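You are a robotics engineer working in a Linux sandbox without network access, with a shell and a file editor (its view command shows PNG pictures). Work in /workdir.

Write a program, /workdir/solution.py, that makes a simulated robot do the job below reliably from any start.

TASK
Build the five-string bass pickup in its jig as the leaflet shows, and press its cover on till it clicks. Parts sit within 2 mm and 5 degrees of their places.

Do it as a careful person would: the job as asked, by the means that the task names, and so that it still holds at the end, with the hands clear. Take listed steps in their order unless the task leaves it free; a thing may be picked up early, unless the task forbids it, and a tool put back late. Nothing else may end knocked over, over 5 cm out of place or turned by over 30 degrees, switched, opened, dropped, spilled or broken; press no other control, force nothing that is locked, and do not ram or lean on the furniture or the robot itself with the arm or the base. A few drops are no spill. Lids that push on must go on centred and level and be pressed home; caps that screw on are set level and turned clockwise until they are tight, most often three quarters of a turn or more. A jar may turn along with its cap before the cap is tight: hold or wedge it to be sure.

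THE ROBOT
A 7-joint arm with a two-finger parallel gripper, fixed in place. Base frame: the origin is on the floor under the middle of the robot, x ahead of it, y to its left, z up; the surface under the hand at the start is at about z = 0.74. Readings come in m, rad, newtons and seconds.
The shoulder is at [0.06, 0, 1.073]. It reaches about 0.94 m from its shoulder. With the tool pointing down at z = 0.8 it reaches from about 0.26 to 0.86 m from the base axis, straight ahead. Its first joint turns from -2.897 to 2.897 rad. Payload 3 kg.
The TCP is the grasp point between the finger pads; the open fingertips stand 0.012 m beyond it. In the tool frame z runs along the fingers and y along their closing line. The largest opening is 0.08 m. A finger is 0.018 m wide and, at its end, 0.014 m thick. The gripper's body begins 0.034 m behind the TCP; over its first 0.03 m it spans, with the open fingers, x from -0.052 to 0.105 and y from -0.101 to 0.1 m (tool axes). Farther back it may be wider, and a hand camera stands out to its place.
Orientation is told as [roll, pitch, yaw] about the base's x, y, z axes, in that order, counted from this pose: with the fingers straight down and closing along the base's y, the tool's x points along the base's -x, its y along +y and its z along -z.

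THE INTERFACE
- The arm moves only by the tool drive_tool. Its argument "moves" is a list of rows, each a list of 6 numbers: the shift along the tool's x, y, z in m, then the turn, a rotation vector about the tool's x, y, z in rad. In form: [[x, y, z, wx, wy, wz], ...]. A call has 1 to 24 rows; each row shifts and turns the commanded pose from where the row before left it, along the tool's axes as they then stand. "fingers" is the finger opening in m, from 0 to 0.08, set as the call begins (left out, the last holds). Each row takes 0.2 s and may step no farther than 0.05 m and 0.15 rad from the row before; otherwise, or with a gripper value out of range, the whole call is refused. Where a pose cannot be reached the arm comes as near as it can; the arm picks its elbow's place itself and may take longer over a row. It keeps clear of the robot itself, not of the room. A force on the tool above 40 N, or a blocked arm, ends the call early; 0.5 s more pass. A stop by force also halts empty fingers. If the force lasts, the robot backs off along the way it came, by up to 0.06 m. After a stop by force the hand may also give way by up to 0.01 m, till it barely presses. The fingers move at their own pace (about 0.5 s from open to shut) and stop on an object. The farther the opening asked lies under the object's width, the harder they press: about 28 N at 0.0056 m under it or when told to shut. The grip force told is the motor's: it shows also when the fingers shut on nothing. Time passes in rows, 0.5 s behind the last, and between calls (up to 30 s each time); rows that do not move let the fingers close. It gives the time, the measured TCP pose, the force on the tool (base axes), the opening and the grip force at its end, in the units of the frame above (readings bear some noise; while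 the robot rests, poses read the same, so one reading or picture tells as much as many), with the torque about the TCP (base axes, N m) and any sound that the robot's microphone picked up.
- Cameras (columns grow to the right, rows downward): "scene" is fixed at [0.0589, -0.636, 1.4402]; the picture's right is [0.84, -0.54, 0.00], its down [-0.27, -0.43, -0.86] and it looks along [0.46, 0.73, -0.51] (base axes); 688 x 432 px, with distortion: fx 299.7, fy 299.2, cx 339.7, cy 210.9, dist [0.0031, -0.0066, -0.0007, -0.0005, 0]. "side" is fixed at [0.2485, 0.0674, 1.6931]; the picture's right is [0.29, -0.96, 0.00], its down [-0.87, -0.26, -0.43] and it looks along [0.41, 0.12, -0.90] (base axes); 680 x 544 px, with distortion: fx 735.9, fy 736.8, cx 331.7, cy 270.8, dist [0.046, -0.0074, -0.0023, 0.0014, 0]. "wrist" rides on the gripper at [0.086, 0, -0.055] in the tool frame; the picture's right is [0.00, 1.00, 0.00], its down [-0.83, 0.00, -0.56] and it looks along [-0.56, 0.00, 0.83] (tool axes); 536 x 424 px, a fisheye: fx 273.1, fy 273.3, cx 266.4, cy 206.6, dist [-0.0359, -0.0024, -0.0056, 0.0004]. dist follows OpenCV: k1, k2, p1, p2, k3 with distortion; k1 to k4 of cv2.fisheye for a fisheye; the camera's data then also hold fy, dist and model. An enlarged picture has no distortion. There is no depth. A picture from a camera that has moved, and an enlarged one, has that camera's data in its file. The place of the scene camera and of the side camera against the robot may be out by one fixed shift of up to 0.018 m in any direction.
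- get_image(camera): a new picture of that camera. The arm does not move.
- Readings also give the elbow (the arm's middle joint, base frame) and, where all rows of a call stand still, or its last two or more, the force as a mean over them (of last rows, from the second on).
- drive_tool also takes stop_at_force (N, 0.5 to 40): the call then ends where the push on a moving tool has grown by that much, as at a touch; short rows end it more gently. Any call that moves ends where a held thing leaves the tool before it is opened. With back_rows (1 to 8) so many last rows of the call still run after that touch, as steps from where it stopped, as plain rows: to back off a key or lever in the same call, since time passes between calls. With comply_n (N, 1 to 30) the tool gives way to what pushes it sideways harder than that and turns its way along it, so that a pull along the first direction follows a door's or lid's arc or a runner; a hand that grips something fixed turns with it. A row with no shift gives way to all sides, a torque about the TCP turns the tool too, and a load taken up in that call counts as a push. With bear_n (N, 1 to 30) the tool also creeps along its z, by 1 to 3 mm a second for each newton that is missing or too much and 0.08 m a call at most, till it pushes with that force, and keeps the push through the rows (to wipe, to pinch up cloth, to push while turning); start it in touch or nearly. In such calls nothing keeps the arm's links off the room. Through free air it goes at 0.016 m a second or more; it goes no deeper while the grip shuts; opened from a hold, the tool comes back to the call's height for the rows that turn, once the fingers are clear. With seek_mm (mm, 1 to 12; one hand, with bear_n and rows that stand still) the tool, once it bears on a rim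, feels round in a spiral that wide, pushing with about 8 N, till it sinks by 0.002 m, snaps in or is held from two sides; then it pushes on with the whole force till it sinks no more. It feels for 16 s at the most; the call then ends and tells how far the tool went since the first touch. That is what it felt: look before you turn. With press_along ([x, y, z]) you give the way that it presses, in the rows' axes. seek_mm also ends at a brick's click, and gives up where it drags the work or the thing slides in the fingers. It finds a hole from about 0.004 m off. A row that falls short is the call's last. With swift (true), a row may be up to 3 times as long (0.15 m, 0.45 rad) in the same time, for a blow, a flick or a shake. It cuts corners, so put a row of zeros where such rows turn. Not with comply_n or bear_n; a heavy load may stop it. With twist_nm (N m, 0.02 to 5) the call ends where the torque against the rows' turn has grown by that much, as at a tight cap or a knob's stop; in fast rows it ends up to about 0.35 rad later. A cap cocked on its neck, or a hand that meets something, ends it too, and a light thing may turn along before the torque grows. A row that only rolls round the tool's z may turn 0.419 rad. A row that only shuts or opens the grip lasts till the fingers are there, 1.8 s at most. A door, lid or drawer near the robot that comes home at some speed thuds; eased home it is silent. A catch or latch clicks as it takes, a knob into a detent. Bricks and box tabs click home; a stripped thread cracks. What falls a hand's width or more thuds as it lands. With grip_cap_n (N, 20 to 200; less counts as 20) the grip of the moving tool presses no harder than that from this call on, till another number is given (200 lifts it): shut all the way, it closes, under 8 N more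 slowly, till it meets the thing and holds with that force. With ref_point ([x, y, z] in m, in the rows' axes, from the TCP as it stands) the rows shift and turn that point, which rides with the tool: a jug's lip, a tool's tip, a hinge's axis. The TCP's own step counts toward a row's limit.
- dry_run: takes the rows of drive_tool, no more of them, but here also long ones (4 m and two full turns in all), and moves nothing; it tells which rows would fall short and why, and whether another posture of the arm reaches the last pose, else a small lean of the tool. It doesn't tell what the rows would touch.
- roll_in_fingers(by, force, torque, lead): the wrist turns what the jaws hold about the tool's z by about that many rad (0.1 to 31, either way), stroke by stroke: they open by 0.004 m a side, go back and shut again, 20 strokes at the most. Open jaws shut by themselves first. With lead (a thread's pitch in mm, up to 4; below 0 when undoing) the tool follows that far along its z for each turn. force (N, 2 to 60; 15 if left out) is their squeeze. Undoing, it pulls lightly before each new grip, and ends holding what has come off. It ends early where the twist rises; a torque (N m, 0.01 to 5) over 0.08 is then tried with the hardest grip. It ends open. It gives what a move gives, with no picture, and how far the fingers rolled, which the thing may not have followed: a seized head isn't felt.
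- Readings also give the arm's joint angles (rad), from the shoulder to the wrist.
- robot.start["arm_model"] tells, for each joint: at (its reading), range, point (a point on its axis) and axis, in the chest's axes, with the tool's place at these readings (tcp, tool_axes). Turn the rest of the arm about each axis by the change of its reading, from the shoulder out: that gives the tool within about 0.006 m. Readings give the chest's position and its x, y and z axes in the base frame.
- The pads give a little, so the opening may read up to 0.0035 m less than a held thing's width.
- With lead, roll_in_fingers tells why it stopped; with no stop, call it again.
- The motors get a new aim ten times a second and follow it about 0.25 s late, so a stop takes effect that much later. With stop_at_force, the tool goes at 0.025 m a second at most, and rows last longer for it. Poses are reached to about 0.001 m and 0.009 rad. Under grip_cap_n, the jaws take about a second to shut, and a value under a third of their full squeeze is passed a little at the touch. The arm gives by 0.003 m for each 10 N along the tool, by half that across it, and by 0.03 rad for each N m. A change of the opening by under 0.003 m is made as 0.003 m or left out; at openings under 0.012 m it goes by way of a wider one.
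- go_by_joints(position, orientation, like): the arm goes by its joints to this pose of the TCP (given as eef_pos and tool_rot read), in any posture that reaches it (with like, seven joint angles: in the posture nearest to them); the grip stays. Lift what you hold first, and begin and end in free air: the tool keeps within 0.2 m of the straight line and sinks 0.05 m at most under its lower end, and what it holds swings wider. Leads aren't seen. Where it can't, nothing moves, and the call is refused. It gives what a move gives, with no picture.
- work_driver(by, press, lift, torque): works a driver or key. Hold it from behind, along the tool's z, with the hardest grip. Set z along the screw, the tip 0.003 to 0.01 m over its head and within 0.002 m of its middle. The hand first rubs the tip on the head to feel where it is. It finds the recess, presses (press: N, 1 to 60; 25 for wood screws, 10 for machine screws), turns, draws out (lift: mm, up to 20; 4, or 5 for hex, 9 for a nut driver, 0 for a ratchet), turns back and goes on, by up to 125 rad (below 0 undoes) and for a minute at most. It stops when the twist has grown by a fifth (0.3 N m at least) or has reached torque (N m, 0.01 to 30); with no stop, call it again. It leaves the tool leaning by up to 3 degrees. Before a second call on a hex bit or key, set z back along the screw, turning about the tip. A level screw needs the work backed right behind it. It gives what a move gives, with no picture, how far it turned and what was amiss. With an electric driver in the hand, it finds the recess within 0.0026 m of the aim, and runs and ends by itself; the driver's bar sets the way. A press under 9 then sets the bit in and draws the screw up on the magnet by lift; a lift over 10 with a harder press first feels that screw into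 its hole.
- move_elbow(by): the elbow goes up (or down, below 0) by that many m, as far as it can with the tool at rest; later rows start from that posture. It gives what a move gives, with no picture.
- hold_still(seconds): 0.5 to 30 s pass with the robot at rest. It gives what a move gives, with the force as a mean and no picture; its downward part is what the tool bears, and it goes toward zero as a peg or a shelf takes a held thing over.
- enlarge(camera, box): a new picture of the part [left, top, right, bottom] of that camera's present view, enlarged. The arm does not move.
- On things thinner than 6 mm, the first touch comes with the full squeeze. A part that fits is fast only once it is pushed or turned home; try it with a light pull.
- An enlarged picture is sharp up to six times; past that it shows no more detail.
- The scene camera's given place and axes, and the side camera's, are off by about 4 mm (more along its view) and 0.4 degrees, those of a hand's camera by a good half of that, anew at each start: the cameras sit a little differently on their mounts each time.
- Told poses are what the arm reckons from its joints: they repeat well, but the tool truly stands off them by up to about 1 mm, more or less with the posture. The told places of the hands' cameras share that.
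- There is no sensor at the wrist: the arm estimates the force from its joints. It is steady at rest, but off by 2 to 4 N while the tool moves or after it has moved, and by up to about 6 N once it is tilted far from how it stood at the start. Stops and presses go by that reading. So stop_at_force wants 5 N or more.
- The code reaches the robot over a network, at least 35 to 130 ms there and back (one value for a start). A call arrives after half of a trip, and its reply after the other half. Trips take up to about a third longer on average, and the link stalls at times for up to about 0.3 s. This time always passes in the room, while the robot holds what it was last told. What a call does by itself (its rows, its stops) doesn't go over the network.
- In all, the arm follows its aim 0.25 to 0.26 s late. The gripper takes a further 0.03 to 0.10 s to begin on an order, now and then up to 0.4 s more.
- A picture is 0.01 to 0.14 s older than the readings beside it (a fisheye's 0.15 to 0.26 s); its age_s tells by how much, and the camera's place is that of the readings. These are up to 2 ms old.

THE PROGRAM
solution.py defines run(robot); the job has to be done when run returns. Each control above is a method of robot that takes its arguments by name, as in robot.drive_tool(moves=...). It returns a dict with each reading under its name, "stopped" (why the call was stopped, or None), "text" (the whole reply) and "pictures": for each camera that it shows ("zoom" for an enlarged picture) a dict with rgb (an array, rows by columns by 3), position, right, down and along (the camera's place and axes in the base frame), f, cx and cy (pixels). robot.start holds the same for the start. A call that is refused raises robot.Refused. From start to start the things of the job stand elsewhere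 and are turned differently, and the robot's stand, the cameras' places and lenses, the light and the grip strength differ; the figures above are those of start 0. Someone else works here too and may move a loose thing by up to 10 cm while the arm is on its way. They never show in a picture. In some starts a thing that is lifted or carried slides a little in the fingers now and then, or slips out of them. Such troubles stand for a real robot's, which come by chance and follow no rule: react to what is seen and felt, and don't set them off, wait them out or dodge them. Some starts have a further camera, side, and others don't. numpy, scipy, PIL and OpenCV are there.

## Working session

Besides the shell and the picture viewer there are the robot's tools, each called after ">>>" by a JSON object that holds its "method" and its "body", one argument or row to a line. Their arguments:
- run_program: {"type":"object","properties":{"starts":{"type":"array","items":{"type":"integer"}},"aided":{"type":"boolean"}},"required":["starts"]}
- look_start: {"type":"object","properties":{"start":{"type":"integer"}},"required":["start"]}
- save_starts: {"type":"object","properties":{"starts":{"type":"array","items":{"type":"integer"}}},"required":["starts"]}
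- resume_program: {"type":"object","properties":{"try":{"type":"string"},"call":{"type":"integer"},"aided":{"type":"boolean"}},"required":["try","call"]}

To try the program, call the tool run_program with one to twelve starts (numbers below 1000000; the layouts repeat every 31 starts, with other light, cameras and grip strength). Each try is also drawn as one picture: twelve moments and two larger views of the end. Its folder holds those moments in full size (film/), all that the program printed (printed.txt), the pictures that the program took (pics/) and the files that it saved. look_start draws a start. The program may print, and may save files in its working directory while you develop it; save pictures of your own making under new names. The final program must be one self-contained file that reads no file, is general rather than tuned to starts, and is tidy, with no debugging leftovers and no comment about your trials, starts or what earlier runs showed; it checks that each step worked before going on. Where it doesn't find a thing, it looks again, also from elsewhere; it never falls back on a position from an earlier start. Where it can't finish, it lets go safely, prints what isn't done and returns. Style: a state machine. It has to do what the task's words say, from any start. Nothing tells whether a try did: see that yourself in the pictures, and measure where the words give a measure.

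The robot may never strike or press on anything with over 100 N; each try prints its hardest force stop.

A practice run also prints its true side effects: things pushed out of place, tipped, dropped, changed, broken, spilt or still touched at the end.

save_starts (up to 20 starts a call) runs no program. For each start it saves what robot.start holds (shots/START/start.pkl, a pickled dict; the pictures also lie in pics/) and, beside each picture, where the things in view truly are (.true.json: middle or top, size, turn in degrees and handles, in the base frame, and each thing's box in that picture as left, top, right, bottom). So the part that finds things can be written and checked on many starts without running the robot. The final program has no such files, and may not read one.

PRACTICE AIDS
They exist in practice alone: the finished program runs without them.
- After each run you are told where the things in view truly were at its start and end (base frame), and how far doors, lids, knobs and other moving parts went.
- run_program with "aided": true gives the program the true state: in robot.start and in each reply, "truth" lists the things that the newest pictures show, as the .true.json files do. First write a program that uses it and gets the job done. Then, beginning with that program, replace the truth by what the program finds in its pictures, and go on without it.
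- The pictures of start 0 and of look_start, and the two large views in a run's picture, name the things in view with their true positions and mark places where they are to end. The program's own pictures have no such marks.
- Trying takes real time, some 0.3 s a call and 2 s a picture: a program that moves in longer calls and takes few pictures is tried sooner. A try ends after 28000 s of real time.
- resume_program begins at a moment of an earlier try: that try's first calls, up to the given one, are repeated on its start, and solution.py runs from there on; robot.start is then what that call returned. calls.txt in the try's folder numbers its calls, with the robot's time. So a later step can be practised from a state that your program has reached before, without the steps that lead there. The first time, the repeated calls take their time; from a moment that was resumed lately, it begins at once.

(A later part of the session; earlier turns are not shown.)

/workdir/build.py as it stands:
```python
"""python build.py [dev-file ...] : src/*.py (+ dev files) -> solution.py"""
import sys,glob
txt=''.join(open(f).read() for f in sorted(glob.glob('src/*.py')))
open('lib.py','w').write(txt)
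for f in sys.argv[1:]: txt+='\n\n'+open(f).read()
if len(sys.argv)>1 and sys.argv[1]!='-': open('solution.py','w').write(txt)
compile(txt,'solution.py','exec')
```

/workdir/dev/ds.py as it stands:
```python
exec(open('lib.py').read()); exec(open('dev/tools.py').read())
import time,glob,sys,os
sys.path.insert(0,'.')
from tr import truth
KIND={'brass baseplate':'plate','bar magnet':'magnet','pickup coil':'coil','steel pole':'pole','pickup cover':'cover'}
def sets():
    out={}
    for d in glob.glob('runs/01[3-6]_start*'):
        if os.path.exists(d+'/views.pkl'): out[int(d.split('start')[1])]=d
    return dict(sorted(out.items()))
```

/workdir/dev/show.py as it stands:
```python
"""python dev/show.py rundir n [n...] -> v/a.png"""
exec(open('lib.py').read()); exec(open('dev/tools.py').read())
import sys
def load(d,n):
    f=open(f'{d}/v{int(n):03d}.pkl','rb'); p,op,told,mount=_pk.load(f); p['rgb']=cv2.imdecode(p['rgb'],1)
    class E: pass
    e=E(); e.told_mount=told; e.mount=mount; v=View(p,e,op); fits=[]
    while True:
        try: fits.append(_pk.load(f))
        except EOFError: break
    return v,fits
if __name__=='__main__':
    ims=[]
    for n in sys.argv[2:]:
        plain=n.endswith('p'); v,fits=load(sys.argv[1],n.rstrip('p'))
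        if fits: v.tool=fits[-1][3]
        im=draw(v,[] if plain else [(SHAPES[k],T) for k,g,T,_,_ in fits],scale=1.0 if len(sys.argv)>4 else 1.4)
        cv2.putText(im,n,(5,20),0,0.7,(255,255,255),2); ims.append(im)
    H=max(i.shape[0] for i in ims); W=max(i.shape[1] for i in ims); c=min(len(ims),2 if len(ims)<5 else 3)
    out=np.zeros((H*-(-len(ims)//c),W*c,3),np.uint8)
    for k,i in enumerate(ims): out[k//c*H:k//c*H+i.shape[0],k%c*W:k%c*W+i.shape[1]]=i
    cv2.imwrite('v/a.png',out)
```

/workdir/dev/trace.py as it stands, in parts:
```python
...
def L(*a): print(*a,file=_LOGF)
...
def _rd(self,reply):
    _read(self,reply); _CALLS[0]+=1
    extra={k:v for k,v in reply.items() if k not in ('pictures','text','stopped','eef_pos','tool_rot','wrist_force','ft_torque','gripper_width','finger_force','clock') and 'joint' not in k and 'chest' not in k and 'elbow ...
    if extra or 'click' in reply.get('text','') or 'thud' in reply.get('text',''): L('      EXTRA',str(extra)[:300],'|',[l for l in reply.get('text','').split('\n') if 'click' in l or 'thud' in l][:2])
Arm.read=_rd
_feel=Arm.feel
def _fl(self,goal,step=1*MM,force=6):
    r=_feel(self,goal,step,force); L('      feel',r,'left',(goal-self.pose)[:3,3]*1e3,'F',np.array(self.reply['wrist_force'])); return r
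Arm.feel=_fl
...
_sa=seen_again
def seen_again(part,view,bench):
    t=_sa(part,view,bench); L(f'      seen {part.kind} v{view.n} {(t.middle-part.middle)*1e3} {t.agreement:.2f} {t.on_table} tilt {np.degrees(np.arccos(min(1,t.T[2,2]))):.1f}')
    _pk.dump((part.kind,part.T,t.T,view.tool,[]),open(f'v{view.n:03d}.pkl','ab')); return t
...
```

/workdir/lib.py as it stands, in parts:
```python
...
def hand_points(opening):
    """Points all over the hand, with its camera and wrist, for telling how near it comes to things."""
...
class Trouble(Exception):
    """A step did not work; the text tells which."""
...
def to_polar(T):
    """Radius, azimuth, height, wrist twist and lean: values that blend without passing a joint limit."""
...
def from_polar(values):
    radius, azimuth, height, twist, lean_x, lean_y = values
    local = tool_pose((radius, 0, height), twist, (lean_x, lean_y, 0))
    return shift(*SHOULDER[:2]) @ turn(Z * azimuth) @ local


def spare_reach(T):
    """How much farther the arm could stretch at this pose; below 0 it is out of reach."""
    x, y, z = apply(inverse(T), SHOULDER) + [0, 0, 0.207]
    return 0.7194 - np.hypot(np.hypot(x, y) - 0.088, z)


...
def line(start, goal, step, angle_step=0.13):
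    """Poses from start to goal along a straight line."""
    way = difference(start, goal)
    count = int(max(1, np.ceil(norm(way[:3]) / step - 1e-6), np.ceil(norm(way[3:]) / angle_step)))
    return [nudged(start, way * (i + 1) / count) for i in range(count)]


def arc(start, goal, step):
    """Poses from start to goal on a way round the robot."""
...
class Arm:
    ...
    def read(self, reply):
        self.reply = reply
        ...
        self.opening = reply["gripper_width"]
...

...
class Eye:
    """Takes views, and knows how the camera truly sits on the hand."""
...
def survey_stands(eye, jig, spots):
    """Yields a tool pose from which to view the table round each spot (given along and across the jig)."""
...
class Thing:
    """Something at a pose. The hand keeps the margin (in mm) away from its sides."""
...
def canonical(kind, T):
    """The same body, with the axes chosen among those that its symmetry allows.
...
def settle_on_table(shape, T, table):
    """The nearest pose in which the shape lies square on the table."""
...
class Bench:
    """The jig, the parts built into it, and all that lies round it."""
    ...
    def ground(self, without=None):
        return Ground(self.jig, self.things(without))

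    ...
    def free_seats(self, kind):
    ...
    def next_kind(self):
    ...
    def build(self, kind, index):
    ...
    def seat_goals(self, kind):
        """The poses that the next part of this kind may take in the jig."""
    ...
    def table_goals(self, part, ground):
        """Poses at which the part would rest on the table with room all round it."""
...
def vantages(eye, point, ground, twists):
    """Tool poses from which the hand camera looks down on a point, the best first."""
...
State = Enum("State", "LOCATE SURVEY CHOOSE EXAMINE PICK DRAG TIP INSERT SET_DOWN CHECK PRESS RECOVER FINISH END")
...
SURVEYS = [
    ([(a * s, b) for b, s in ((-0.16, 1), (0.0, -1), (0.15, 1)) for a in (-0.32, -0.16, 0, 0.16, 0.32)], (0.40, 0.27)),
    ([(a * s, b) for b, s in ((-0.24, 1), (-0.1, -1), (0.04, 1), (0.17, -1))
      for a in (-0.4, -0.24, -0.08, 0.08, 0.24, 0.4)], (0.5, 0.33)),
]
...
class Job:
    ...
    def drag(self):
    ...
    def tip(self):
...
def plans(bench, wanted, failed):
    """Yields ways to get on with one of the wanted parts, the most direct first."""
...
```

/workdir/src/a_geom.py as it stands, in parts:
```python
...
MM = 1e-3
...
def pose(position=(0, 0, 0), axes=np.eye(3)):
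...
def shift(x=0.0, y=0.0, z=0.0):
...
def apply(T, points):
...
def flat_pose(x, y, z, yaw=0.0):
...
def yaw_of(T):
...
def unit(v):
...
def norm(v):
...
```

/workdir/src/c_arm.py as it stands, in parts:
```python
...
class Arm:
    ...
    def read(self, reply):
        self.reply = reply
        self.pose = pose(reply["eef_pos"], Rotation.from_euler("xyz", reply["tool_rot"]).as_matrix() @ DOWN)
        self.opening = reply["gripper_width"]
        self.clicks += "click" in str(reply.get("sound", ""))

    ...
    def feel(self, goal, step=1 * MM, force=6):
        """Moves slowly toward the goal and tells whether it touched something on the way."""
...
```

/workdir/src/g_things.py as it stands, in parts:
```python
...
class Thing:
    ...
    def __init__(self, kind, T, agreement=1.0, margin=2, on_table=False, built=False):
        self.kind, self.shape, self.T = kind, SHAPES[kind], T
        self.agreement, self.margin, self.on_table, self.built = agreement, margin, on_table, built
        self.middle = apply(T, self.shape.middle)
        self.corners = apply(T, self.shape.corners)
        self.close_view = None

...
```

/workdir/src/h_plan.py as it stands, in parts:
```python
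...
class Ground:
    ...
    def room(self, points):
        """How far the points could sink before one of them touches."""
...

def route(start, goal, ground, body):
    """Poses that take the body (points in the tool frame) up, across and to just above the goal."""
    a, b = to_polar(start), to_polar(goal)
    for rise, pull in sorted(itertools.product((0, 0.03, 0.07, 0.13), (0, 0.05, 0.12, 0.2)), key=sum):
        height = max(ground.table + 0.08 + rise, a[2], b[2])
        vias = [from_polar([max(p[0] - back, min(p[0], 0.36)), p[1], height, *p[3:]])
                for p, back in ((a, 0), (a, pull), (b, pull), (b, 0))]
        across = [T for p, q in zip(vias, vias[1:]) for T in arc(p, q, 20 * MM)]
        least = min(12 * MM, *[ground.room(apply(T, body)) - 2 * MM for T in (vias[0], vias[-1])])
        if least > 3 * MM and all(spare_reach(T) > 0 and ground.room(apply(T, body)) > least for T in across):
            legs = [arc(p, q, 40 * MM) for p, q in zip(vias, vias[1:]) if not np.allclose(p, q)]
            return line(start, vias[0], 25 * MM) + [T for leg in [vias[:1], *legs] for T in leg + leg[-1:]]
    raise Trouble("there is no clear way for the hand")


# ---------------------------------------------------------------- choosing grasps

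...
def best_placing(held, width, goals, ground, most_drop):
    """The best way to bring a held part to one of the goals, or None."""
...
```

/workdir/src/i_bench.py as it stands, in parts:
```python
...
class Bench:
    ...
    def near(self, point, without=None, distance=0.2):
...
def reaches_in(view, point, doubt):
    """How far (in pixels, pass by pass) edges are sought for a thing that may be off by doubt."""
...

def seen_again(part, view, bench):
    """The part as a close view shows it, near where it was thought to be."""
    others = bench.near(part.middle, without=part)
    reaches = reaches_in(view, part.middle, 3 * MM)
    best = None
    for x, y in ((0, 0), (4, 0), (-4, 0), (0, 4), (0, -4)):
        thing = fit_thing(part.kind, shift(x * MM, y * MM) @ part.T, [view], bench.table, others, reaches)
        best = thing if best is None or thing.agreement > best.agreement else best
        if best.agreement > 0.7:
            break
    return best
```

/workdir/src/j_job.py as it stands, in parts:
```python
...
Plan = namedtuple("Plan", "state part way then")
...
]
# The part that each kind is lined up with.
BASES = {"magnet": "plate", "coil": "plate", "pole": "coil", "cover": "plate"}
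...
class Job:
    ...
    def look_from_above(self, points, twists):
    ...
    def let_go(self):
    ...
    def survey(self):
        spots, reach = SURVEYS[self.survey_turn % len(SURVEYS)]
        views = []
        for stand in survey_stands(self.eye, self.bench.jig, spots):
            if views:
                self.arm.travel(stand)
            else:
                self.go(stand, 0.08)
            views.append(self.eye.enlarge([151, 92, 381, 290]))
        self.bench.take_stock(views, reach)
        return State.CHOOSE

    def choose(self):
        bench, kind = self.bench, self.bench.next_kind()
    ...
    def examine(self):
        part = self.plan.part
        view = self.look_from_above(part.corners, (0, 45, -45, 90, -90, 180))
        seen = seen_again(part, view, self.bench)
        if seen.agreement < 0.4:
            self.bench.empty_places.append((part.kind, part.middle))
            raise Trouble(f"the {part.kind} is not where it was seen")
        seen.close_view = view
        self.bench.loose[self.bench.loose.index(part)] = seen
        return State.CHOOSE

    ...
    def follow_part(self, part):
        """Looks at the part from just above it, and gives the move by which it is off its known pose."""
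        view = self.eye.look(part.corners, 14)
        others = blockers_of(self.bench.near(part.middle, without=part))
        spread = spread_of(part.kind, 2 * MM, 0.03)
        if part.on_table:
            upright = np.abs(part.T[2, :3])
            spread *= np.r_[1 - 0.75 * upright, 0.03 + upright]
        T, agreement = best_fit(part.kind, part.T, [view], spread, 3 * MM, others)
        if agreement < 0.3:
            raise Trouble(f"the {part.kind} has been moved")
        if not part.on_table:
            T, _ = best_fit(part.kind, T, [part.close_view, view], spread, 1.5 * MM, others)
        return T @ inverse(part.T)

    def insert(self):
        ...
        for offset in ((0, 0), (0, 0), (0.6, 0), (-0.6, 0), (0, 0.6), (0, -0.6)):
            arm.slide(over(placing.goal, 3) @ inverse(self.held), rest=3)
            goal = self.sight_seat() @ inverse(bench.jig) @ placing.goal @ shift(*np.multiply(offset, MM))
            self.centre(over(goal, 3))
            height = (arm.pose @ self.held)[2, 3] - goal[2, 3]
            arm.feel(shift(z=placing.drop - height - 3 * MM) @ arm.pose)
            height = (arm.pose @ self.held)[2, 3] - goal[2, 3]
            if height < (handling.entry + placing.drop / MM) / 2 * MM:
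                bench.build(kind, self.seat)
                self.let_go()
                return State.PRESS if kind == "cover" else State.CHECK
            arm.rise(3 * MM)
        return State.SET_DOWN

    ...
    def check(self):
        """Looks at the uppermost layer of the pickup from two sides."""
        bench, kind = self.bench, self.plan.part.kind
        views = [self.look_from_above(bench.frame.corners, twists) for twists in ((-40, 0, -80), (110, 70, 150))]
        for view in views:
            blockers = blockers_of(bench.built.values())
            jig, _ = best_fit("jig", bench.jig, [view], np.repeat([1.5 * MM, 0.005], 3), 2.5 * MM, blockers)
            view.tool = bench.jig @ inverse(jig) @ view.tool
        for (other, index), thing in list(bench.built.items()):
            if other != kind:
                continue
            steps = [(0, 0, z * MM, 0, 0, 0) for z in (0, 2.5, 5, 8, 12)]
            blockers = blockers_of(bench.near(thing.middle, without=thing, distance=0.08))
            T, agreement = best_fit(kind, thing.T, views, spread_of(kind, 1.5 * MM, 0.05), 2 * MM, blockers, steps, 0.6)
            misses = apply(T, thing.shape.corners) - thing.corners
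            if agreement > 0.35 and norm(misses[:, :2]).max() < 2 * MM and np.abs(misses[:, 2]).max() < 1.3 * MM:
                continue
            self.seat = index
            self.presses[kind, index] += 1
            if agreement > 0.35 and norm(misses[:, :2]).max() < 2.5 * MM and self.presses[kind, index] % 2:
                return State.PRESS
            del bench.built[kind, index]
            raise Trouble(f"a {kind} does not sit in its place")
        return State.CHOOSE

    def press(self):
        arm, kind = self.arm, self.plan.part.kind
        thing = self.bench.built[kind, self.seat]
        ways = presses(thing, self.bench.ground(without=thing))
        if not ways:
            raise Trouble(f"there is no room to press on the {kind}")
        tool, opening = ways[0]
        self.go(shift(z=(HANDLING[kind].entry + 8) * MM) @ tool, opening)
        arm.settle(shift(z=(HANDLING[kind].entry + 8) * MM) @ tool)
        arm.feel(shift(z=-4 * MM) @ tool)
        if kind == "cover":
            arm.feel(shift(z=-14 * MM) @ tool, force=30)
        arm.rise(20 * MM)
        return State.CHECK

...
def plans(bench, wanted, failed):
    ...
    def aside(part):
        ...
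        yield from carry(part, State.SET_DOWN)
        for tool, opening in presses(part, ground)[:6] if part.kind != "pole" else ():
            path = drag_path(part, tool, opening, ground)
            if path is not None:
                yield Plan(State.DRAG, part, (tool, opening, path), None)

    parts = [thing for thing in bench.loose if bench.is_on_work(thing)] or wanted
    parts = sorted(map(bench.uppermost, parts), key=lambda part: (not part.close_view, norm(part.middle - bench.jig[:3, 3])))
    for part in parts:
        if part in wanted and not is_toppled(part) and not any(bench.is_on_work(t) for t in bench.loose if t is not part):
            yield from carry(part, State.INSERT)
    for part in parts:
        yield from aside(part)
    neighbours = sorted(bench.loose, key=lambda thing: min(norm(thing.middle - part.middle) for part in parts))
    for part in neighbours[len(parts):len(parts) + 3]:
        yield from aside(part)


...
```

```bash
cd /workdir && python - <<'E'
p='src/h_plan.py'; s=open(p).read()
old=s[s.index('def route('):s.index('# ---------------------------------------------------------------- choosing grasps')]
new='''def route(start, goal, ground, body):
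    """Poses that take the body (points in the tool frame) up, across and to just above the goal."""
    a, b = to_polar(start), to_polar(goal)
    for rise, pull in sorted(itertools.product((0, -0.015, 0.03, 0.07, 0.13), (0, 0.05, 0.12, 0.2)), key=lambda way: norm(way)):
        vias = [from_polar([max(p[0] - back, min(p[0], 0.36)), p[1], max(p[2], ground.table + 0.08 + rise), *p[3:]])
                for p, back in ((a, 0), (a, pull), (b, pull), (b, 0))]
        across = [T for p, q in zip(vias, vias[1:]) for T in arc(p, q, 20 * MM)]
        least = min(12 * MM, *[ground.room(apply(T, body)) - 2 * MM for T in (vias[0], vias[-1])])
        if least > -2 * MM and all(spare_reach(T) > 0 and ground.room(apply(T, body)) > least for T in across):
            legs = [arc(p, q, 40 * MM) for p, q in zip(vias, vias[1:]) if not np.allclose(p, q)]
            return line(start, vias[0], 25 * MM) + [T for leg in [vias[:1], *legs] for T in leg + leg[-1:]]
    raise Trouble("there is no clear way for the hand")


'''
s=s.replace(old,new); open(p,'w').write(s)
p='dev/trace.py'; s=open(p).read()
s=s.replace("and k!='arm_model'}","and k not in('arm_model','mean force')}")
s+="MOST_SETBACKS=7\n"
open(p,'w').write(s)
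E
cat > dev/t_route.py <<'E'
exec(open('dev/ds.py').read())
D=sets()
for s in range(31):
    if len(sys.argv)>1 and str(s) not in sys.argv[1:]: continue
    K=[Thing(k,canonical(k,T),margin=6 if k=='leaflet' else 2) for k,T in _pk.load(open(f'v/known{s}.pkl','rb'))]
    e=_pk.load(open(D[62+s]+'/views.pkl','rb')); eye=Eye.__new__(Eye); eye.mount=e['mount']
    b=Bench(K[0].T); b.leaflet=K[1:2]; b.stands=K[2:4]; b.loose=K[4:]
    for t in b.loose: t.on_table=abs(t.corners[:,2].min()-b.table)<1e-3 and np.abs(t.T[2,:3]).max()>0.999
    stands=list(survey_stands(eye,b.jig,SURVEYS[0][0])); here=stands[-1]; o=f'{s}:'; t0=time.time()
    def go(G,tag,held=None,sh=None):
        global here,o
        body=[hand_points(0.08),hand_points(0.0)]+([] if held is None else [apply(held,sh.points[::3])])
        try: route(here,G,b.ground(),np.vstack(body))
        except Trouble: o+=f' NOROUTE({tag})'
        here=G
    for it in range(30):
        kind=b.next_kind()
        if not kind: break
        w=[t for t in b.loose if t.kind==kind]
        p=next(plans(b,w,[]),None)
        if p is None: o+=f' NOPLAN({kind})'; b.loose.remove(w[0]) if w else 0; b.build(kind,b.free_seats(kind)[0]); continue
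        t=p.part; v=next(vantages(eye,t.middle,b.ground(),(0,45,-45,90,-90,180)),None)
        if v is None: o+=f' NOVANT({t.kind})'
        else: go(v,'vant '+t.kind)
        if p.state is State.PICK:
            g=p.way; go(shift(z=0.02)@g.tool,'pick '+t.kind); b.loose.remove(t)
            if p.then is State.INSERT:
                pl=best_placing(g.held,g.width,b.seat_goals(kind),b.ground(),0.01); go(shift(z=0.02)@pl.tool,'ins '+kind,g.held,t.shape); b.build(kind,b.free_seats(kind)[0])
                for tw in ((-40, 0, -80), (110, 70, 150)):
                    v=next(vantages(eye,b.frame.middle,b.ground(),tw),None)
                    if v is None: o+=' NOCHECK'
                    else: go(v,'check')
            else:
                G=b.ground(); pl=best_placing(g.held,g.width,b.table_goals(t,G),G,0.001); go(shift(z=0.025)@pl.tool,'set '+kind,g.held,t.shape)
                b.loose.append(Thing(t.kind,canonical(t.kind,settle_on_table(t.shape,pl.goal,b.table)),on_table=True)); o+=f' stage({t.kind})'
        elif p.state is State.DRAG:
            go(shift(z=0.025)@p.way[0],'drag'); b.loose.remove(t); b.loose.append(Thing(t.kind,shift(*p.way[2][-1])@(t.T if t.on_table else settle_on_table(t.shape,t.T,b.table)),on_table=True)); o+=f' drag({t.kind},{len(p.way[2])})'
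        else:
            go(p.way[0][0],'tip'); b.loose.remove(t); d=unit((p.way[0][-1]-p.way[0][1])[:3,3]*[1,1,0]); b.loose.append(Thing(t.kind,flat_pose(*(t.middle+d*0.015)[:2],b.table,yaw_of(t.T)),on_table=True)); o+=f' tip({t.kind})'
    print(o,f'{time.time()-t0:.0f}s',flush=True)
E
python build.py dev/tools.py dev/trace.py; export OMP_NUM_THREADS=1 OPENBLAS_NUM_THREADS=1; (timeout 500 python dev/t_route.py $(seq 0 15) > v/o1.txt 2>&1 &  timeout 500 python dev/t_route.py $(seq 16 30) > v/o2.txt 2>&1; wait); cat v/o1.txt v/o2.txt
```

```text
0: 5s
1: drag(magnet,2) drag(coil,7) drag(cover,2) 7s
2: drag(coil,10) 5s
3: 4s
4: drag(magnet,4) 5s
5: 5s
6: drag(coil,5) 5s
7: 5s
8: 5s
9: tip(coil) 5s
10: 5s
11: 5s
12: drag(magnet,24) 7s
13: drag(magnet,3) 5s
14: stage(cover) stage(cover) stage(cover) stage(cover) stage(cover) stage(cover) stage(cover) stage(cover) stage(cover) stage(cover) stage(cover) stage(cover) stage(cover) stage(cover) stage(cover) stage(cover) 8s
15: 4s
16: NOPLAN(cover) 11s
17: 5s
18: drag(cover,4) 5s
19: drag(magnet,8) tip(coil) 6s
20: drag(coil,3) 5s
21: drag(magnet,4) stage(coil) tip(coil) 6s
22: drag(cover,15) 6s
23: 5s
24: 4s
25: stage(magnet) drag(plate,9) stage(magnet) tip(magnet) 6s
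26: 5s
27: stage(magnet) 5s
28: drag(plate,2) 5s
29: 4s
30: 5s
```

```bash
cd /workdir && python - <<'E'
p='src/j_job.py'; s=open(p).read()
s=s.replace('''    for part in parts:
        yield from aside(part)
    neighbours''','''    for part in parts:
        if not part.close_view:
            yield Plan(State.EXAMINE, part, None, None)
        yield from aside(part)
    neighbours''')
open(p,'w').write(s)
E
python build.py dev/tools.py dev/trace.py
```

```text
(no output)
```

>>> {"method": "run_program", "body": {
  "starts": [93]
}}

```text
start 93: the program ran to its end; ended at 968 s after 619 calls; force stops 1, the hardest at 40 N; side effects: none; picture: runs/019_start93/film.png
truly, at the start (base frame, m): brass baseplate middle [0.736, 0.428, 0.748], turned -11.0 degrees; bar magnet middle [0.535, 0.255, 0.743], turned 5.0 degrees; pickup coil middle [0.7, 0.083, 0.746], turned 46.0 degrees; bar magnet middle [0.515, 0.42, 0.756], turned 104.0 degrees; pickup coil middle [0.717, 0.233, 0.746], turned -118.0 degrees; steel pole middle [0.644, -0.03, 0.748], turned -106.0 degrees; steel pole middle [0.491, 0.173, 0.748], turned 35.0 degrees; steel pole middle [0.663, 0.26, 0.748], turned 84.0 degrees; steel pole middle [0.778, 0.135, 0.748], turned 90.0 degrees; steel pole middle [0.762, -0.066, 0.748], turned 155.0 degrees; steel pole middle [0.646, -0.124, 0.748], turned 119.0 degrees; steel pole middle [0.775, -0.098, 0.748], turned 48.0 degrees; steel pole middle [0.653, 0.005, 0.748], turned 134.0 degrees; steel pole middle [0.468, -0.053, 0.748], turned -169.0 degrees; steel pole middle [0.637, -0.081, 0.748], turned -170.0 degrees; pickup cover middle [0.49, 0.096, 0.75], turned -87.0 degrees
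truly, at the end (base frame, m): brass baseplate middle [0.598, 0.16, 0.77], turned -90.0 degrees; bar magnet middle [0.61, 0.16, 0.767], turned 90.0 degrees; pickup coil middle [0.61, 0.16, 0.776], turned 90.0 degrees; bar magnet middle [0.587, 0.16, 0.767], turned 90.0 degrees; pickup coil middle [0.587, 0.16, 0.776], turned -90.0 degrees; steel pole middle [0.61, 0.125, 0.778], turned -89.0 degrees; steel pole middle [0.61, 0.195, 0.778], turned 35.0 degrees; steel pole middle [0.61, 0.177, 0.778], turned 70.0 degrees; steel pole middle [0.61, 0.142, 0.778], turned 140.0 degrees; steel pole middle [0.587, 0.16, 0.778], turned 166.0 degrees; steel pole middle [0.587, 0.143, 0.778], turned 126.0 degrees; steel pole middle [0.587, 0.125, 0.778], turned 61.0 degrees; steel pole middle [0.61, 0.16, 0.778], turned 160.0 degrees; steel pole middle [0.587, 0.178, 0.778], turned -167.0 degrees; steel pole middle [0.587, 0.195, 0.778], turned -147.0 degrees; pickup cover middle [0.598, 0.16, 0.774], turned -90.0 degrees
T[pick c126] stopped in row 4: the held thing left the tool; the commanded pose is 
T[insert c241] stopped in row 1: the force on the tool passed its limit at 40 N (the 
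press(cover) calls 620 clock 968 clicks 0
The pickup is built and its cover is pressed home.
```

```bash
cd /workdir; grep -v "^    [a-z]* \[" runs/019_start93/log.txt | grep -v "^== choose\|^    PICK" | head -125 | cut -c1-170
```

```text
== locate call1 t0 
   jig [597.91 160.37 740.53] rot [  0.     0.   -89.95] mount [-0.75 -0.39  0.19] [-0.04 -0.01  0.19]
== survey call15 t20 
== examine call48 t58 plate
      seen plate v22 [-0.2   0.06 -0.37] 0.81 True tilt 0.0
== pick call52 t80 plate
      fit plate v[23] [-0.16 -0.22 -0.2 ] [-0.   -0.    0.05] 0.81
      EXTRA {'stopped in row 16': "the force on the tool changed by as much as was asked; the commanded pose now lies on the row's line, as far along as the tool got"} | 
      feel True left [-0.2  -0.32 -4.49] F [0.2 0.5 0.4]
      fingers 0.0 -> 50.1 z 752.5
== insert call60 t93 plate
      fit plate v[24] [ 0.1  -0.07 -0.16] [ 0.3   0.02 -0.33] 0.74
      fit jig v[24] [-0.   -0.15 -0.38] [ 0.06  0.04 -0.  ] 0.75
      fit plate v[25] [ 0.05 -0.   -0.07] [ 0.03 -0.08 -0.01] 0.75
      fit jig v[25] [-0.   -0.03 -0.14] [ 0.04  0.04 -0.  ] 0.77
      centred in 0: [-0.13  0.11  0.73] [0.13 0.08 0.14]
      EXTRA {'stopped in row 14': "the force on the tool changed by as much as was asked; the commanded pose now lies on the row's line, as far along as the tool got"} | 
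      feel True left [-0.8  -0.2  -2.83] F [-0.7  0.9  0.8]
      let go at [ 0.07 -0.69 -0.17] [0.13 0.08 0.14]
      fingers 54.8 -> 55.0 z 774.5
== check call69 t107 plate
      fit jig v[26] [-0.   -0.06  0.13] [0.11 0.01 0.05] 0.76
      fit jig v[27] [-0.02  0.25  0.1 ] [ 0.02  0.04 -0.03] 0.81
      fit plate v[26, 27] [-0.01  0.34 -0.47] [-0.15  0.02  0.14] 0.80
== examine call77 t120 magnet
      seen magnet v28 [-0.21  0.48 -0.1 ] 0.93 True tilt 0.0
== pick call81 t127 magnet
      fit magnet v[29] [-0.37 -0.09  0.01] [-0.   -0.01 -0.05] 0.77
      EXTRA {'stopped in row 12': "the force on the tool changed by as much as was asked; the commanded pose now lies on the row's line, as far along as the tool got"} | 
      feel True left [-0.82  0.14 -3.33] F [0.1 0.1 0.1]
      fingers 0.0 -> 10.8 z 752.4
== insert call88 t137 magnet
      fit magnet v[30] [-0.11 -0.18  0.36] [-0.06 -0.21 -0.02] 0.87
      fit jig v[30] [-0.03 -0.07 -0.12] [-0.01 -0.05  0.02] 0.76
      fit plate v[30] [-0.06  0.48 -0.1 ] [0.04 0.02 0.07] 0.74
      fit magnet v[31] [-0.32 -0.08  0.19] [-0.6  -0.05  0.01] 0.75
      fit jig v[31] [0.03 0.16 0.  ] [ 0.07 -0.04  0.01] 0.79
      fit plate v[31] [-0.13  0.44 -0.23] [0.05 0.02 0.08] 0.69
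      centred in 7: [ 0.12  0.16 -0.48] [-0.3   0.35 -0.14]
      EXTRA {'stopped in row 12': "the force on the tool changed by as much as was asked; the commanded pose now lies on the row's line, as far along as the tool got"} | 
      feel True left [-0.3  -0.1  -2.72] F [0.2 0.2 0.2]
      let go at [ 0.29 -0.17 -0.28] [-0.42  0.   -0.02]
      fingers 16.0 -> 15.8 z 776.3
== check call104 t160 magnet
      fit jig v[32] [-0.06 -0.03  0.22] [0.1  0.01 0.07] 0.76
      fit jig v[33] [-0.02  0.1  -0.21] [ 0.01  0.05 -0.01] 0.81
      fit magnet v[32, 33] [-0.09  0.53 -0.56] [0.11 0.08 0.01] 0.95
== examine call112 t174 magnet
      seen magnet v34 [ 0.87  0.64 -3.5 ] 0.89 False tilt 18.4
== pick call116 t180 magnet
      fit magnet v[35] [-0.44  0.76  2.28] [ 1.05  1.43 -0.4 ] 0.70
      fit magnet v[34, 35] [-0.52 -0.09  0.12] [-0.94 -0.06  0.01] 0.71
      feel False left [ 0.89 -0.13  0.43] F [-0.6 -0.1 -0.3]
      fingers 0.0 -> 10.8 z 764.1
      EXTRA {'stopped in row 4': 'the held thing left the tool; the commanded pose is now the measured one'} | []
   TROUBLE stopped in row 4: the held thing left the tool; the commanded pose is now the measured one
== recover call126 t196 magnet
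== survey call126 t196 magnet
== examine call158 t230 magnet
      seen magnet v51 [ 0.71  0.79 -2.97] 0.90 False tilt 17.1
== pick call162 t253 magnet
      fit magnet v[52] [-0.61  0.82  1.64] [ 0.76  1.41 -0.4 ] 0.67
      fit magnet v[51, 52] [-0.67 -0.13  0.96] [-0.72  0.29 -0.01] 0.70
      feel False left [-0.56  0.78 -0.51] F [-0.6  1.1  0. ]
      fingers 0.0 -> 10.8 z 767.7
== insert call170 t266 magnet
      fit magnet v[53] [ 1.16 -0.12 -0.57] [ 0.88 -0.52 -0.  ] 0.86
      fit jig v[53] [-0.01 -0.02 -0.2 ] [ 0.1  -0.06 -0.05] 0.77
      fit plate v[53] [-0.2   0.4  -0.17] [-0.01  0.02  0.13] 0.74
      fit magnet v[54] [-0.22 -0.01  0.16] [-0.06  0.06  0.01] 0.83
      fit jig v[54] [-0.25  0.03 -0.26] [ 0.07 -0.03 -0.03] 0.78
      fit plate v[54] [-0.13  0.37 -0.07] [-0.01  0.    0.14] 0.72
      centred in 3: [-0.36 -0.08  0.5 ] [ 0.08 -0.25 -0.08]
      EXTRA {'stopped in row 7': "the force on the tool changed by as much as was asked; the commanded pose now lies on the row's line, as far along as the tool got"} | [
      feel True left [-0.2  -0.1  -2.68] F [-0.1  0.7  1.4]
      let go at [-0.26 -0.28  2.  ] [ 0.08 -0.25 -0.08]
      fingers 16.0 -> 15.8 z 781.9
== check call182 t283 magnet
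      fit jig v[55] [0.01 0.12 0.36] [0.12 0.   0.06] 0.76
      fit jig v[56] [-0.06  0.3  -0.06] [ 0.03  0.05 -0.02] 0.81
      fit magnet v[55, 56] [-0.18 -0.03 -0.53] [0.41 0.12 0.02] 0.94
      fit magnet v[55, 56] [-0.12  0.33 -0.59] [1.22 0.03 0.14] 0.94
== examine call190 t296 coil
      seen coil v57 [-0.42  0.44  0.16] 0.83 True tilt 0.0
== pick call194 t303 coil
      fit coil v[58] [-0.26 -0.16  0.11] [-0.    0.01 -0.01] 0.77
      feel False left [-0.28  0.13  1.24] F [-0.3  0.2 -0.3]
      fingers 0.0 -> 21.1 z 754.1
== insert call202 t316 coil
      fit coil v[59] [ 0.3  -0.14  0.6 ] [-0.28 -0.69 -0.02] 0.54
      fit jig v[59] [ 0.16 -0.14 -0.02] [-0.01 -0.06  0.  ] 0.77
      fit plate v[59] [-0.19  0.44 -0.14] [ 0.02  0.02 -0.06] 0.73
      fit coil v[60] [-0.68 -0.04  1.06] [0.3  0.71 0.14] 0.75
      fit jig v[60] [-0.15 -0.04 -0.05] [-0.05 -0.02  0.01] 0.77
      fit plate v[60] [-0.19  0.51 -0.14] [ 0.02  0.02 -0.17] 0.76
      centred in 1: [-0.04 -0.14  0.23] [-0.29 -0.21 -0.34]
      EXTRA {'stopped in row 16': "the force on the tool changed by as much as was asked; the commanded pose now lies on the row's line, as far along as the tool got"} | 
      feel True left [ 0.1   0.2  -3.43] F [0.  1.1 1.6]
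      let go at [-0.32 -0.03  0.43] [-0.23  0.13 -0.4 ]
      fingers 26.0 -> 26.0 z 784.1
== check call212 t332 coil
      fit jig v[61] [-0.02  0.01  0.08] [ 0.13 -0.    0.08] 0.75
      fit jig v[62] [-0.04  0.03  0.13] [-0.    0.01 -0.02] 0.81
      fit coil v[61, 62] [-0.41  0.2  -0.35] [-1.28  0.05 -0.55] 0.87
== examine call220 t346 coil
      seen coil v63 [-0.14  0.17  0.13] 0.87 True tilt 0.0
== pick call224 t352 coil
      fit coil v[64] [-0.17 -0.16 -0.11] [-0.   -0.01 -0.02] 0.85
      feel False left [ 0.4  -0.46 -0.3 ] F [1.1 0.  0.3]
      fingers 0.0 -> 20.9 z 760.1
== insert call233 t365 coil
      fit coil v[65] [-0.17 -0.2   0.07] [-0.1  -0.12  0.11] 0.82
      fit jig v[65] [-0.02  0.2  -0.26] [ 0.12 -0.08 -0.03] 0.78
      fit plate v[65] [-0.52  0.2  -0.04] [-0.    0.01  0.19] 0.76
      fit coil v[66] [-0.05 -0.08  0.04] [-0.21 -0.01 -0.03] 0.80
      fit jig v[66] [ 0.14  0.19 -0.3 ] [ 0.12 -0.07 -0.02] 0.80
      fit plate v[66] [-0.54  0.2  -0.04] [-0.    0.01  0.18] 0.75
      centred in 0: [-0.37 -0.1   0.04] [ 0.2   0.04 -0.02]
      EXTRA {'stopped in row 11': "the force on the tool changed by as much as was asked; the commanded pose now lies on the row's line, as far along as the tool got"} | 
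      feel True left [-0.1  -0.3  -2.81] F [ 0.5  1.3 -0.3]
      let go at [-0.08 -0.21  4.54] [ 0.2   0.04 -0.02]
      EXTRA {'stops so far': '1, the hardest at 40 N', 'stopped in row 1': 'the force on the tool passed its limit at 40 N (the readings are from after the stop); the com
   TROUBLE stopped in row 1: the force on the tool passed its limit at 40 N (the readings are from after the stop); the commanded pose is now the measured one
== recover call241 t375 coil
== survey call241 t375 coil
```

```bash
cd /workdir && tail -42 runs/019_start93/log.txt | cut -c1-400
```

```text
      EXTRA {'stops so far': '1, the hardest at 40 N'} | []
      EXTRA {'stops so far': '1, the hardest at 40 N'} | []
      fit cover v[144] [ 0.63 -0.29  0.62] [-0.29 -0.44 -0.13] 0.67
      fit jig v[144] [ 0.2  -0.11 -0.31] [ 0.1  -0.05 -0.01] 0.82
      fit plate v[144] [-0.12  0.34 -0.04] [0.   0.01 0.21] 0.82
      EXTRA {'stops so far': '1, the hardest at 40 N'} | []
      fit cover v[145] [ 0.18  0.09 -0.05] [0.14 0.02 0.11] 0.73
      fit jig v[145] [ 0.03  0.25 -0.12] [ 0.09 -0.05  0.  ] 0.81
      fit plate v[145] [-0.09  0.27 -0.04] [0.   0.01 0.2 ] 0.77
      EXTRA {'stops so far': '1, the hardest at 40 N'} | []
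      centred in 1: [-0.11  0.33  0.2 ] [ 0.05 -0.23  0.03]
      EXTRA {'stops so far': '1, the hardest at 40 N'} | []
      EXTRA {'stops so far': '1, the hardest at 40 N', 'stopped in row 3': "the force on the tool changed by as much as was asked; the commanded pose now lies on the row's line, as far along as the tool got"} | []
      feel True left [-0.3 -0.1 -3.7] F [-0.5  0.6  1.4]
      let go at [0.01 0.05 0.7 ] [ 0.11 -0.29  0.03]
      EXTRA {'stops so far': '1, the hardest at 40 N'} | []
      fingers 55.0 -> 55.4 z 783.5
      EXTRA {'stops so far': '1, the hardest at 40 N'} | []
== press call603 t936 cover
      EXTRA {'stops so far': '1, the hardest at 40 N'} | []
      EXTRA {'stops so far': '1, the hardest at 40 N'} | []
      EXTRA {'stops so far': '1, the hardest at 40 N'} | []
      EXTRA {'stops so far': '1, the hardest at 40 N'} | []
      EXTRA {'stops so far': '1, the hardest at 40 N'} | []
      EXTRA {'stops so far': '1, the hardest at 40 N', 'stopped in row 9': "the force on the tool changed by as much as was asked; the commanded pose now lies on the row's line, as far along as the tool got"} | []
      feel True left [ 0.31 -0.13 -4.67] F [-0.4  0.9  0. ]
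      EXTRA {'heard': 'snap', 'stops so far': '1, the hardest at 40 N', 'stopped in row 15': "the force on the tool changed by as much as was asked; the commanded pose now lies on the row's line, as far along as the tool got"} | []
      feel True left [  0.11  -0.03 -13.47] F [-1.2 -0.8  4.4]
      EXTRA {'stops so far': '1, the hardest at 40 N'} | []
== check call611 t955 cover
      EXTRA {'stops so far': '1, the hardest at 40 N'} | []
      EXTRA {'stops so far': '1, the hardest at 40 N'} | []
      EXTRA {'stops so far': '1, the hardest at 40 N'} | []
      EXTRA {'stops so far': '1, the hardest at 40 N'} | []
      EXTRA {'stops so far': '1, the hardest at 40 N'} | []
      EXTRA {'stops so far': '1, the hardest at 40 N'} | []
      fit jig v[146] [0.07 0.02 0.33] [ 0.21 -0.    0.05] 0.74
      fit jig v[147] [-0.19  0.34  0.01] [ 0.    0.05 -0.02] 0.78
      fit cover v[146, 147] [ 0.09  0.62 -0.87] [ 0.78 -0.08 -0.03] 0.81
== choose call619 t966 cover
== finish call619 t966 cover
      EXTRA {'stops so far': '1, the hardest at 40 N'} | []
```

```bash
cd /workdir && python dev/show.py runs/019_start93 34 35 66 147; grep -v "^    [a-z]* \[\|EXTRA" runs/019_start93/log.txt | sed -n '/^== survey call241/,$p' | grep "centred\|let go\|fingers 0\|^    held" | cut -c1-120 | head -50
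```

```text
      fingers 0.0 -> 8.3 z 762.4
      centred in 1: [-0.32 -0.11  0.14] [ 0.85 -0.74  0.07]
      let go at [0.58 0.39 1.73] [ 0.85 -0.74  0.07]
      fingers 0.0 -> 8.3 z 762.5
      centred in 2: [-0.03  0.09  0.14] [-0.85  1.33 -0.73]
      let go at [-0.15  0.46  1.34] [-0.84  1.15 -0.73]
      fingers 0.0 -> 7.7 z 763.3
      centred in 1: [ 0.25 -0.18 -0.68] [-0.63  0.5  -0.38]
      let go at [0.32 0.13 0.32] [-0.63  0.5  -0.38]
      fingers 0.0 -> 8.4 z 761.9
      centred in 1: [-0.27  0.01  0.55] [-0.04 -0.06  0.37]
      let go at [-0.03  0.28  2.05] [-0.07  0.05  0.37]
      fingers 0.0 -> 8.1 z 762.8
      centred in 1: [0.11 0.18 0.05] [-1.13  0.95  0.45]
      let go at [ 0.34 -0.5   1.15] [-1.13  0.95  0.45]
      fingers 0.0 -> 7.8 z 763.3
      centred in 5: [-0.17  0.11  0.58] [-1.16  0.23 -0.15]
      let go at [-0.22  0.06  1.28] [-1.06  0.28 -0.15]
      fingers 0.0 -> 8.4 z 761.8
      centred in 1: [ 0.1  -0.11  0.61] [ 1.64 -0.06  0.42]
      let go at [0.2  0.2  6.81] [ 1.64 -0.06  0.42]
      fingers 0.0 -> 8.1 z 763.7
      centred in 2: [-0.02 -0.13  0.21] [-1.1  -0.73  0.14]
      let go at [ 0.74 -0.63  5.71] [-1.1  -0.89  0.14]
      fingers 0.0 -> 8.3 z 762.0
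      centred in 2: [-0.14  0.29 -0.38] [-1.44 -1.38  0.01]
      let go at [ 0.09 -0.47  6.82] [-1.82 -1.07  0.02]
      fingers 0.0 -> 8.1 z 763.1
      centred in 4: [0.26 0.31 0.38] [-0.68  0.83  0.12]
      let go at [-0.28  0.27  0.98] [-0.63  0.85  0.17]
      fingers 0.0 -> 50.4 z 758.2
      centred in 1: [-0.11  0.33  0.2 ] [ 0.05 -0.23  0.03]
      let go at [0.01 0.05 0.7 ] [ 0.11 -0.29  0.03]
```

View /workdir/v/a.png

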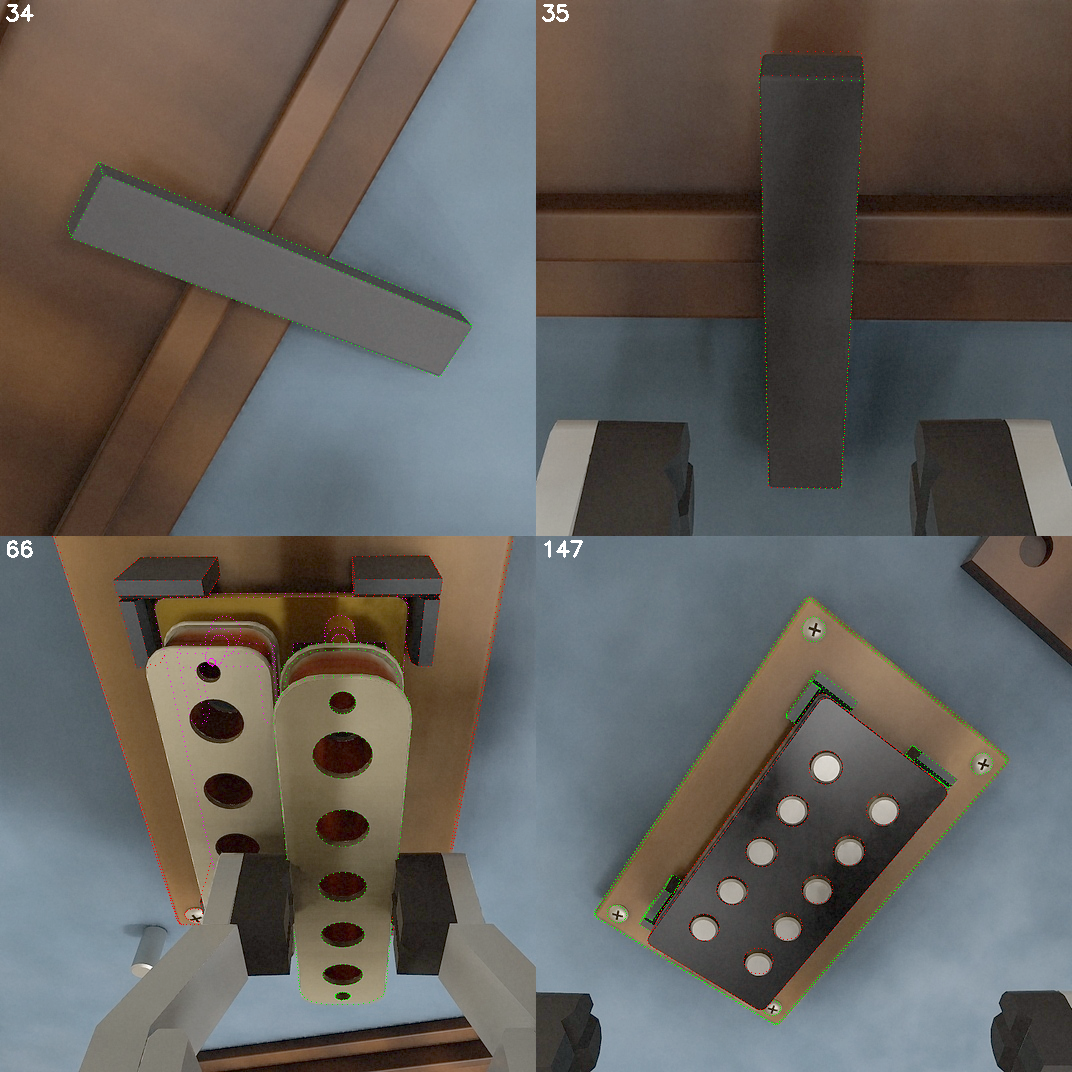

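```bash
cd /workdir && python - <<'E'
p='src/c_arm.py'; s=open(p).read()
s=s.replace('''self.clicks += "click" in str(reply.get("sound", ""))''','''self.clicks += any(sound in str(reply.get("heard")) for sound in ("snap", "click"))''')
open(p,'w').write(s)
p='src/i_bench.py'; s=open(p).read()
s=s.replace('''def seen_again(part, view, bench):
    """The part as a close view shows it, near where it was thought to be."""
    others = bench.near(part.middle, without=part)
    reaches = reaches_in(view, part.middle, 3 * MM)''','''def seen_again(part, views, bench):
    """The part as close views show it, near where it was thought to be."""
    others = bench.near(part.middle, without=part)
    reaches = reaches_in(views[0], part.middle, 3 * MM)''')
s=s.replace("@ part.T, [view], bench.table","@ part.T, views, bench.table")
open(p,'w').write(s)
p='src/g_things.py'; s=open(p).read()
s=s.replace("self.close_view = None","self.close_views = []")
open(p,'w').write(s)
p='src/j_job.py'; s=open(p).read()
s=s.replace('''        view = self.look_from_above(part.corners, (0, 45, -45, 90, -90, 180))
        seen = seen_again(part, view, self.bench)
        if seen.agreement < 0.4:
            self.bench.empty_places.append((part.kind, part.middle))
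            raise Trouble(f"the {part.kind} is not where it was seen")
        seen.close_view = view
''','''        views = []
        for twists in SIDES_TO_LOOK_FROM:
            views.append(self.look_from_above(part.corners, twists))
            seen = seen_again(part, views, self.bench)
            if part.on_table and seen.on_table and seen.agreement > 0.55:
                break
        if seen.agreement < 0.4:
            self.bench.empty_places.append((part.kind, part.middle))
            raise Trouble(f"the {part.kind} is not where it was seen")
        seen.close_views = views
''')
s=s.replace("[part.close_view, view]","[*part.close_views, view]").replace("part.close_view ","part.close_views ").replace("part.close_view,","part.close_views,").replace("part.close_view:","part.close_views:")
s=s.replace("for twists in ((-40, 0, -80), (110, 70, 150))]","for twists in SIDES_TO_LOOK_FROM]")
s=s.replace('''# The part that each''','''# Wrist twists (degrees, the best first) for two looks at a thing from different sides.
SIDES_TO_LOOK_FROM = ((-20, -50, 10, -85), (120, 90, 150, 60, 180))
# The part that each''')
s=s.replace('''                bench.build(kind, self.seat)
                self.let_go()
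                return State.PRESS if kind == "cover" else State.CHECK
''','''                if placing.drop > 0:
                    arm.rise(1 * MM)
                bench.build(kind, self.seat)
                self.let_go()
                arm.clicks = 0
                if kind == "cover":
                    return State.PRESS
                return State.CHOOSE if kind == "pole" and bench.free_seats(kind) else State.CHECK
''')
s=s.replace('''        if kind == "cover":
            arm.feel(shift(z=-14 * MM) @ tool, force=30)
''','''        for force in (15, 22, 30) if kind == "cover" else ():
            arm.feel(shift(z=-14 * MM) @ tool, force=force)
            if arm.clicks:
                break
''')
open(p,'w').write(s)
p='dev/trace.py'; s=open(p).read()
s=s.replace("and k not in('arm_model','mean force')}","and k not in('arm_model','mean force','stops so far') and not (k.startswith('stopped in') and 'as was asked' in str(v))}")
s=s.replace("L('      EXTRA',str(extra)[:300],'|',[l for l in reply.get('text','').split('\\n') if 'click' in l or 'thud' in l][:2])","L('      EXTRA',str(extra)[:200],reply['wrist_force'],self.pose[:3,3]*1e3)")
s=s.replace('''def seen_again(part,view,bench):
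    t=_sa(part,view,bench); L(''','''def seen_again(part,views,bench):
    t=_sa(part,views,bench); view=views[-1]; L(''')
s=s.replace("L('      feel',r,","L('      feel',force,r,")
open(p,'w').write(s)
E
python build.py dev/tools.py dev/trace.py; grep -n "close_view" src/*.py | cut -c1-140
```

```text
src/g_things.py:13:        self.close_views = []
src/j_job.py:144:        return self.plan.state if self.plan.part.close_views else State.EXAMINE
src/j_job.py:157:        seen.close_views = views
src/j_job.py:195:            T, _ = best_fit(part.kind, T, [*part.close_views, view], spread, 1.5 * MM, others)
src/j_job.py:369:    parts = sorted(map(bench.uppermost, parts), key=lambda part: (not part.close_views, norm(part.middle - bench.jig[:3, 3]
src/j_job.py:374:        if not part.close_views:
```

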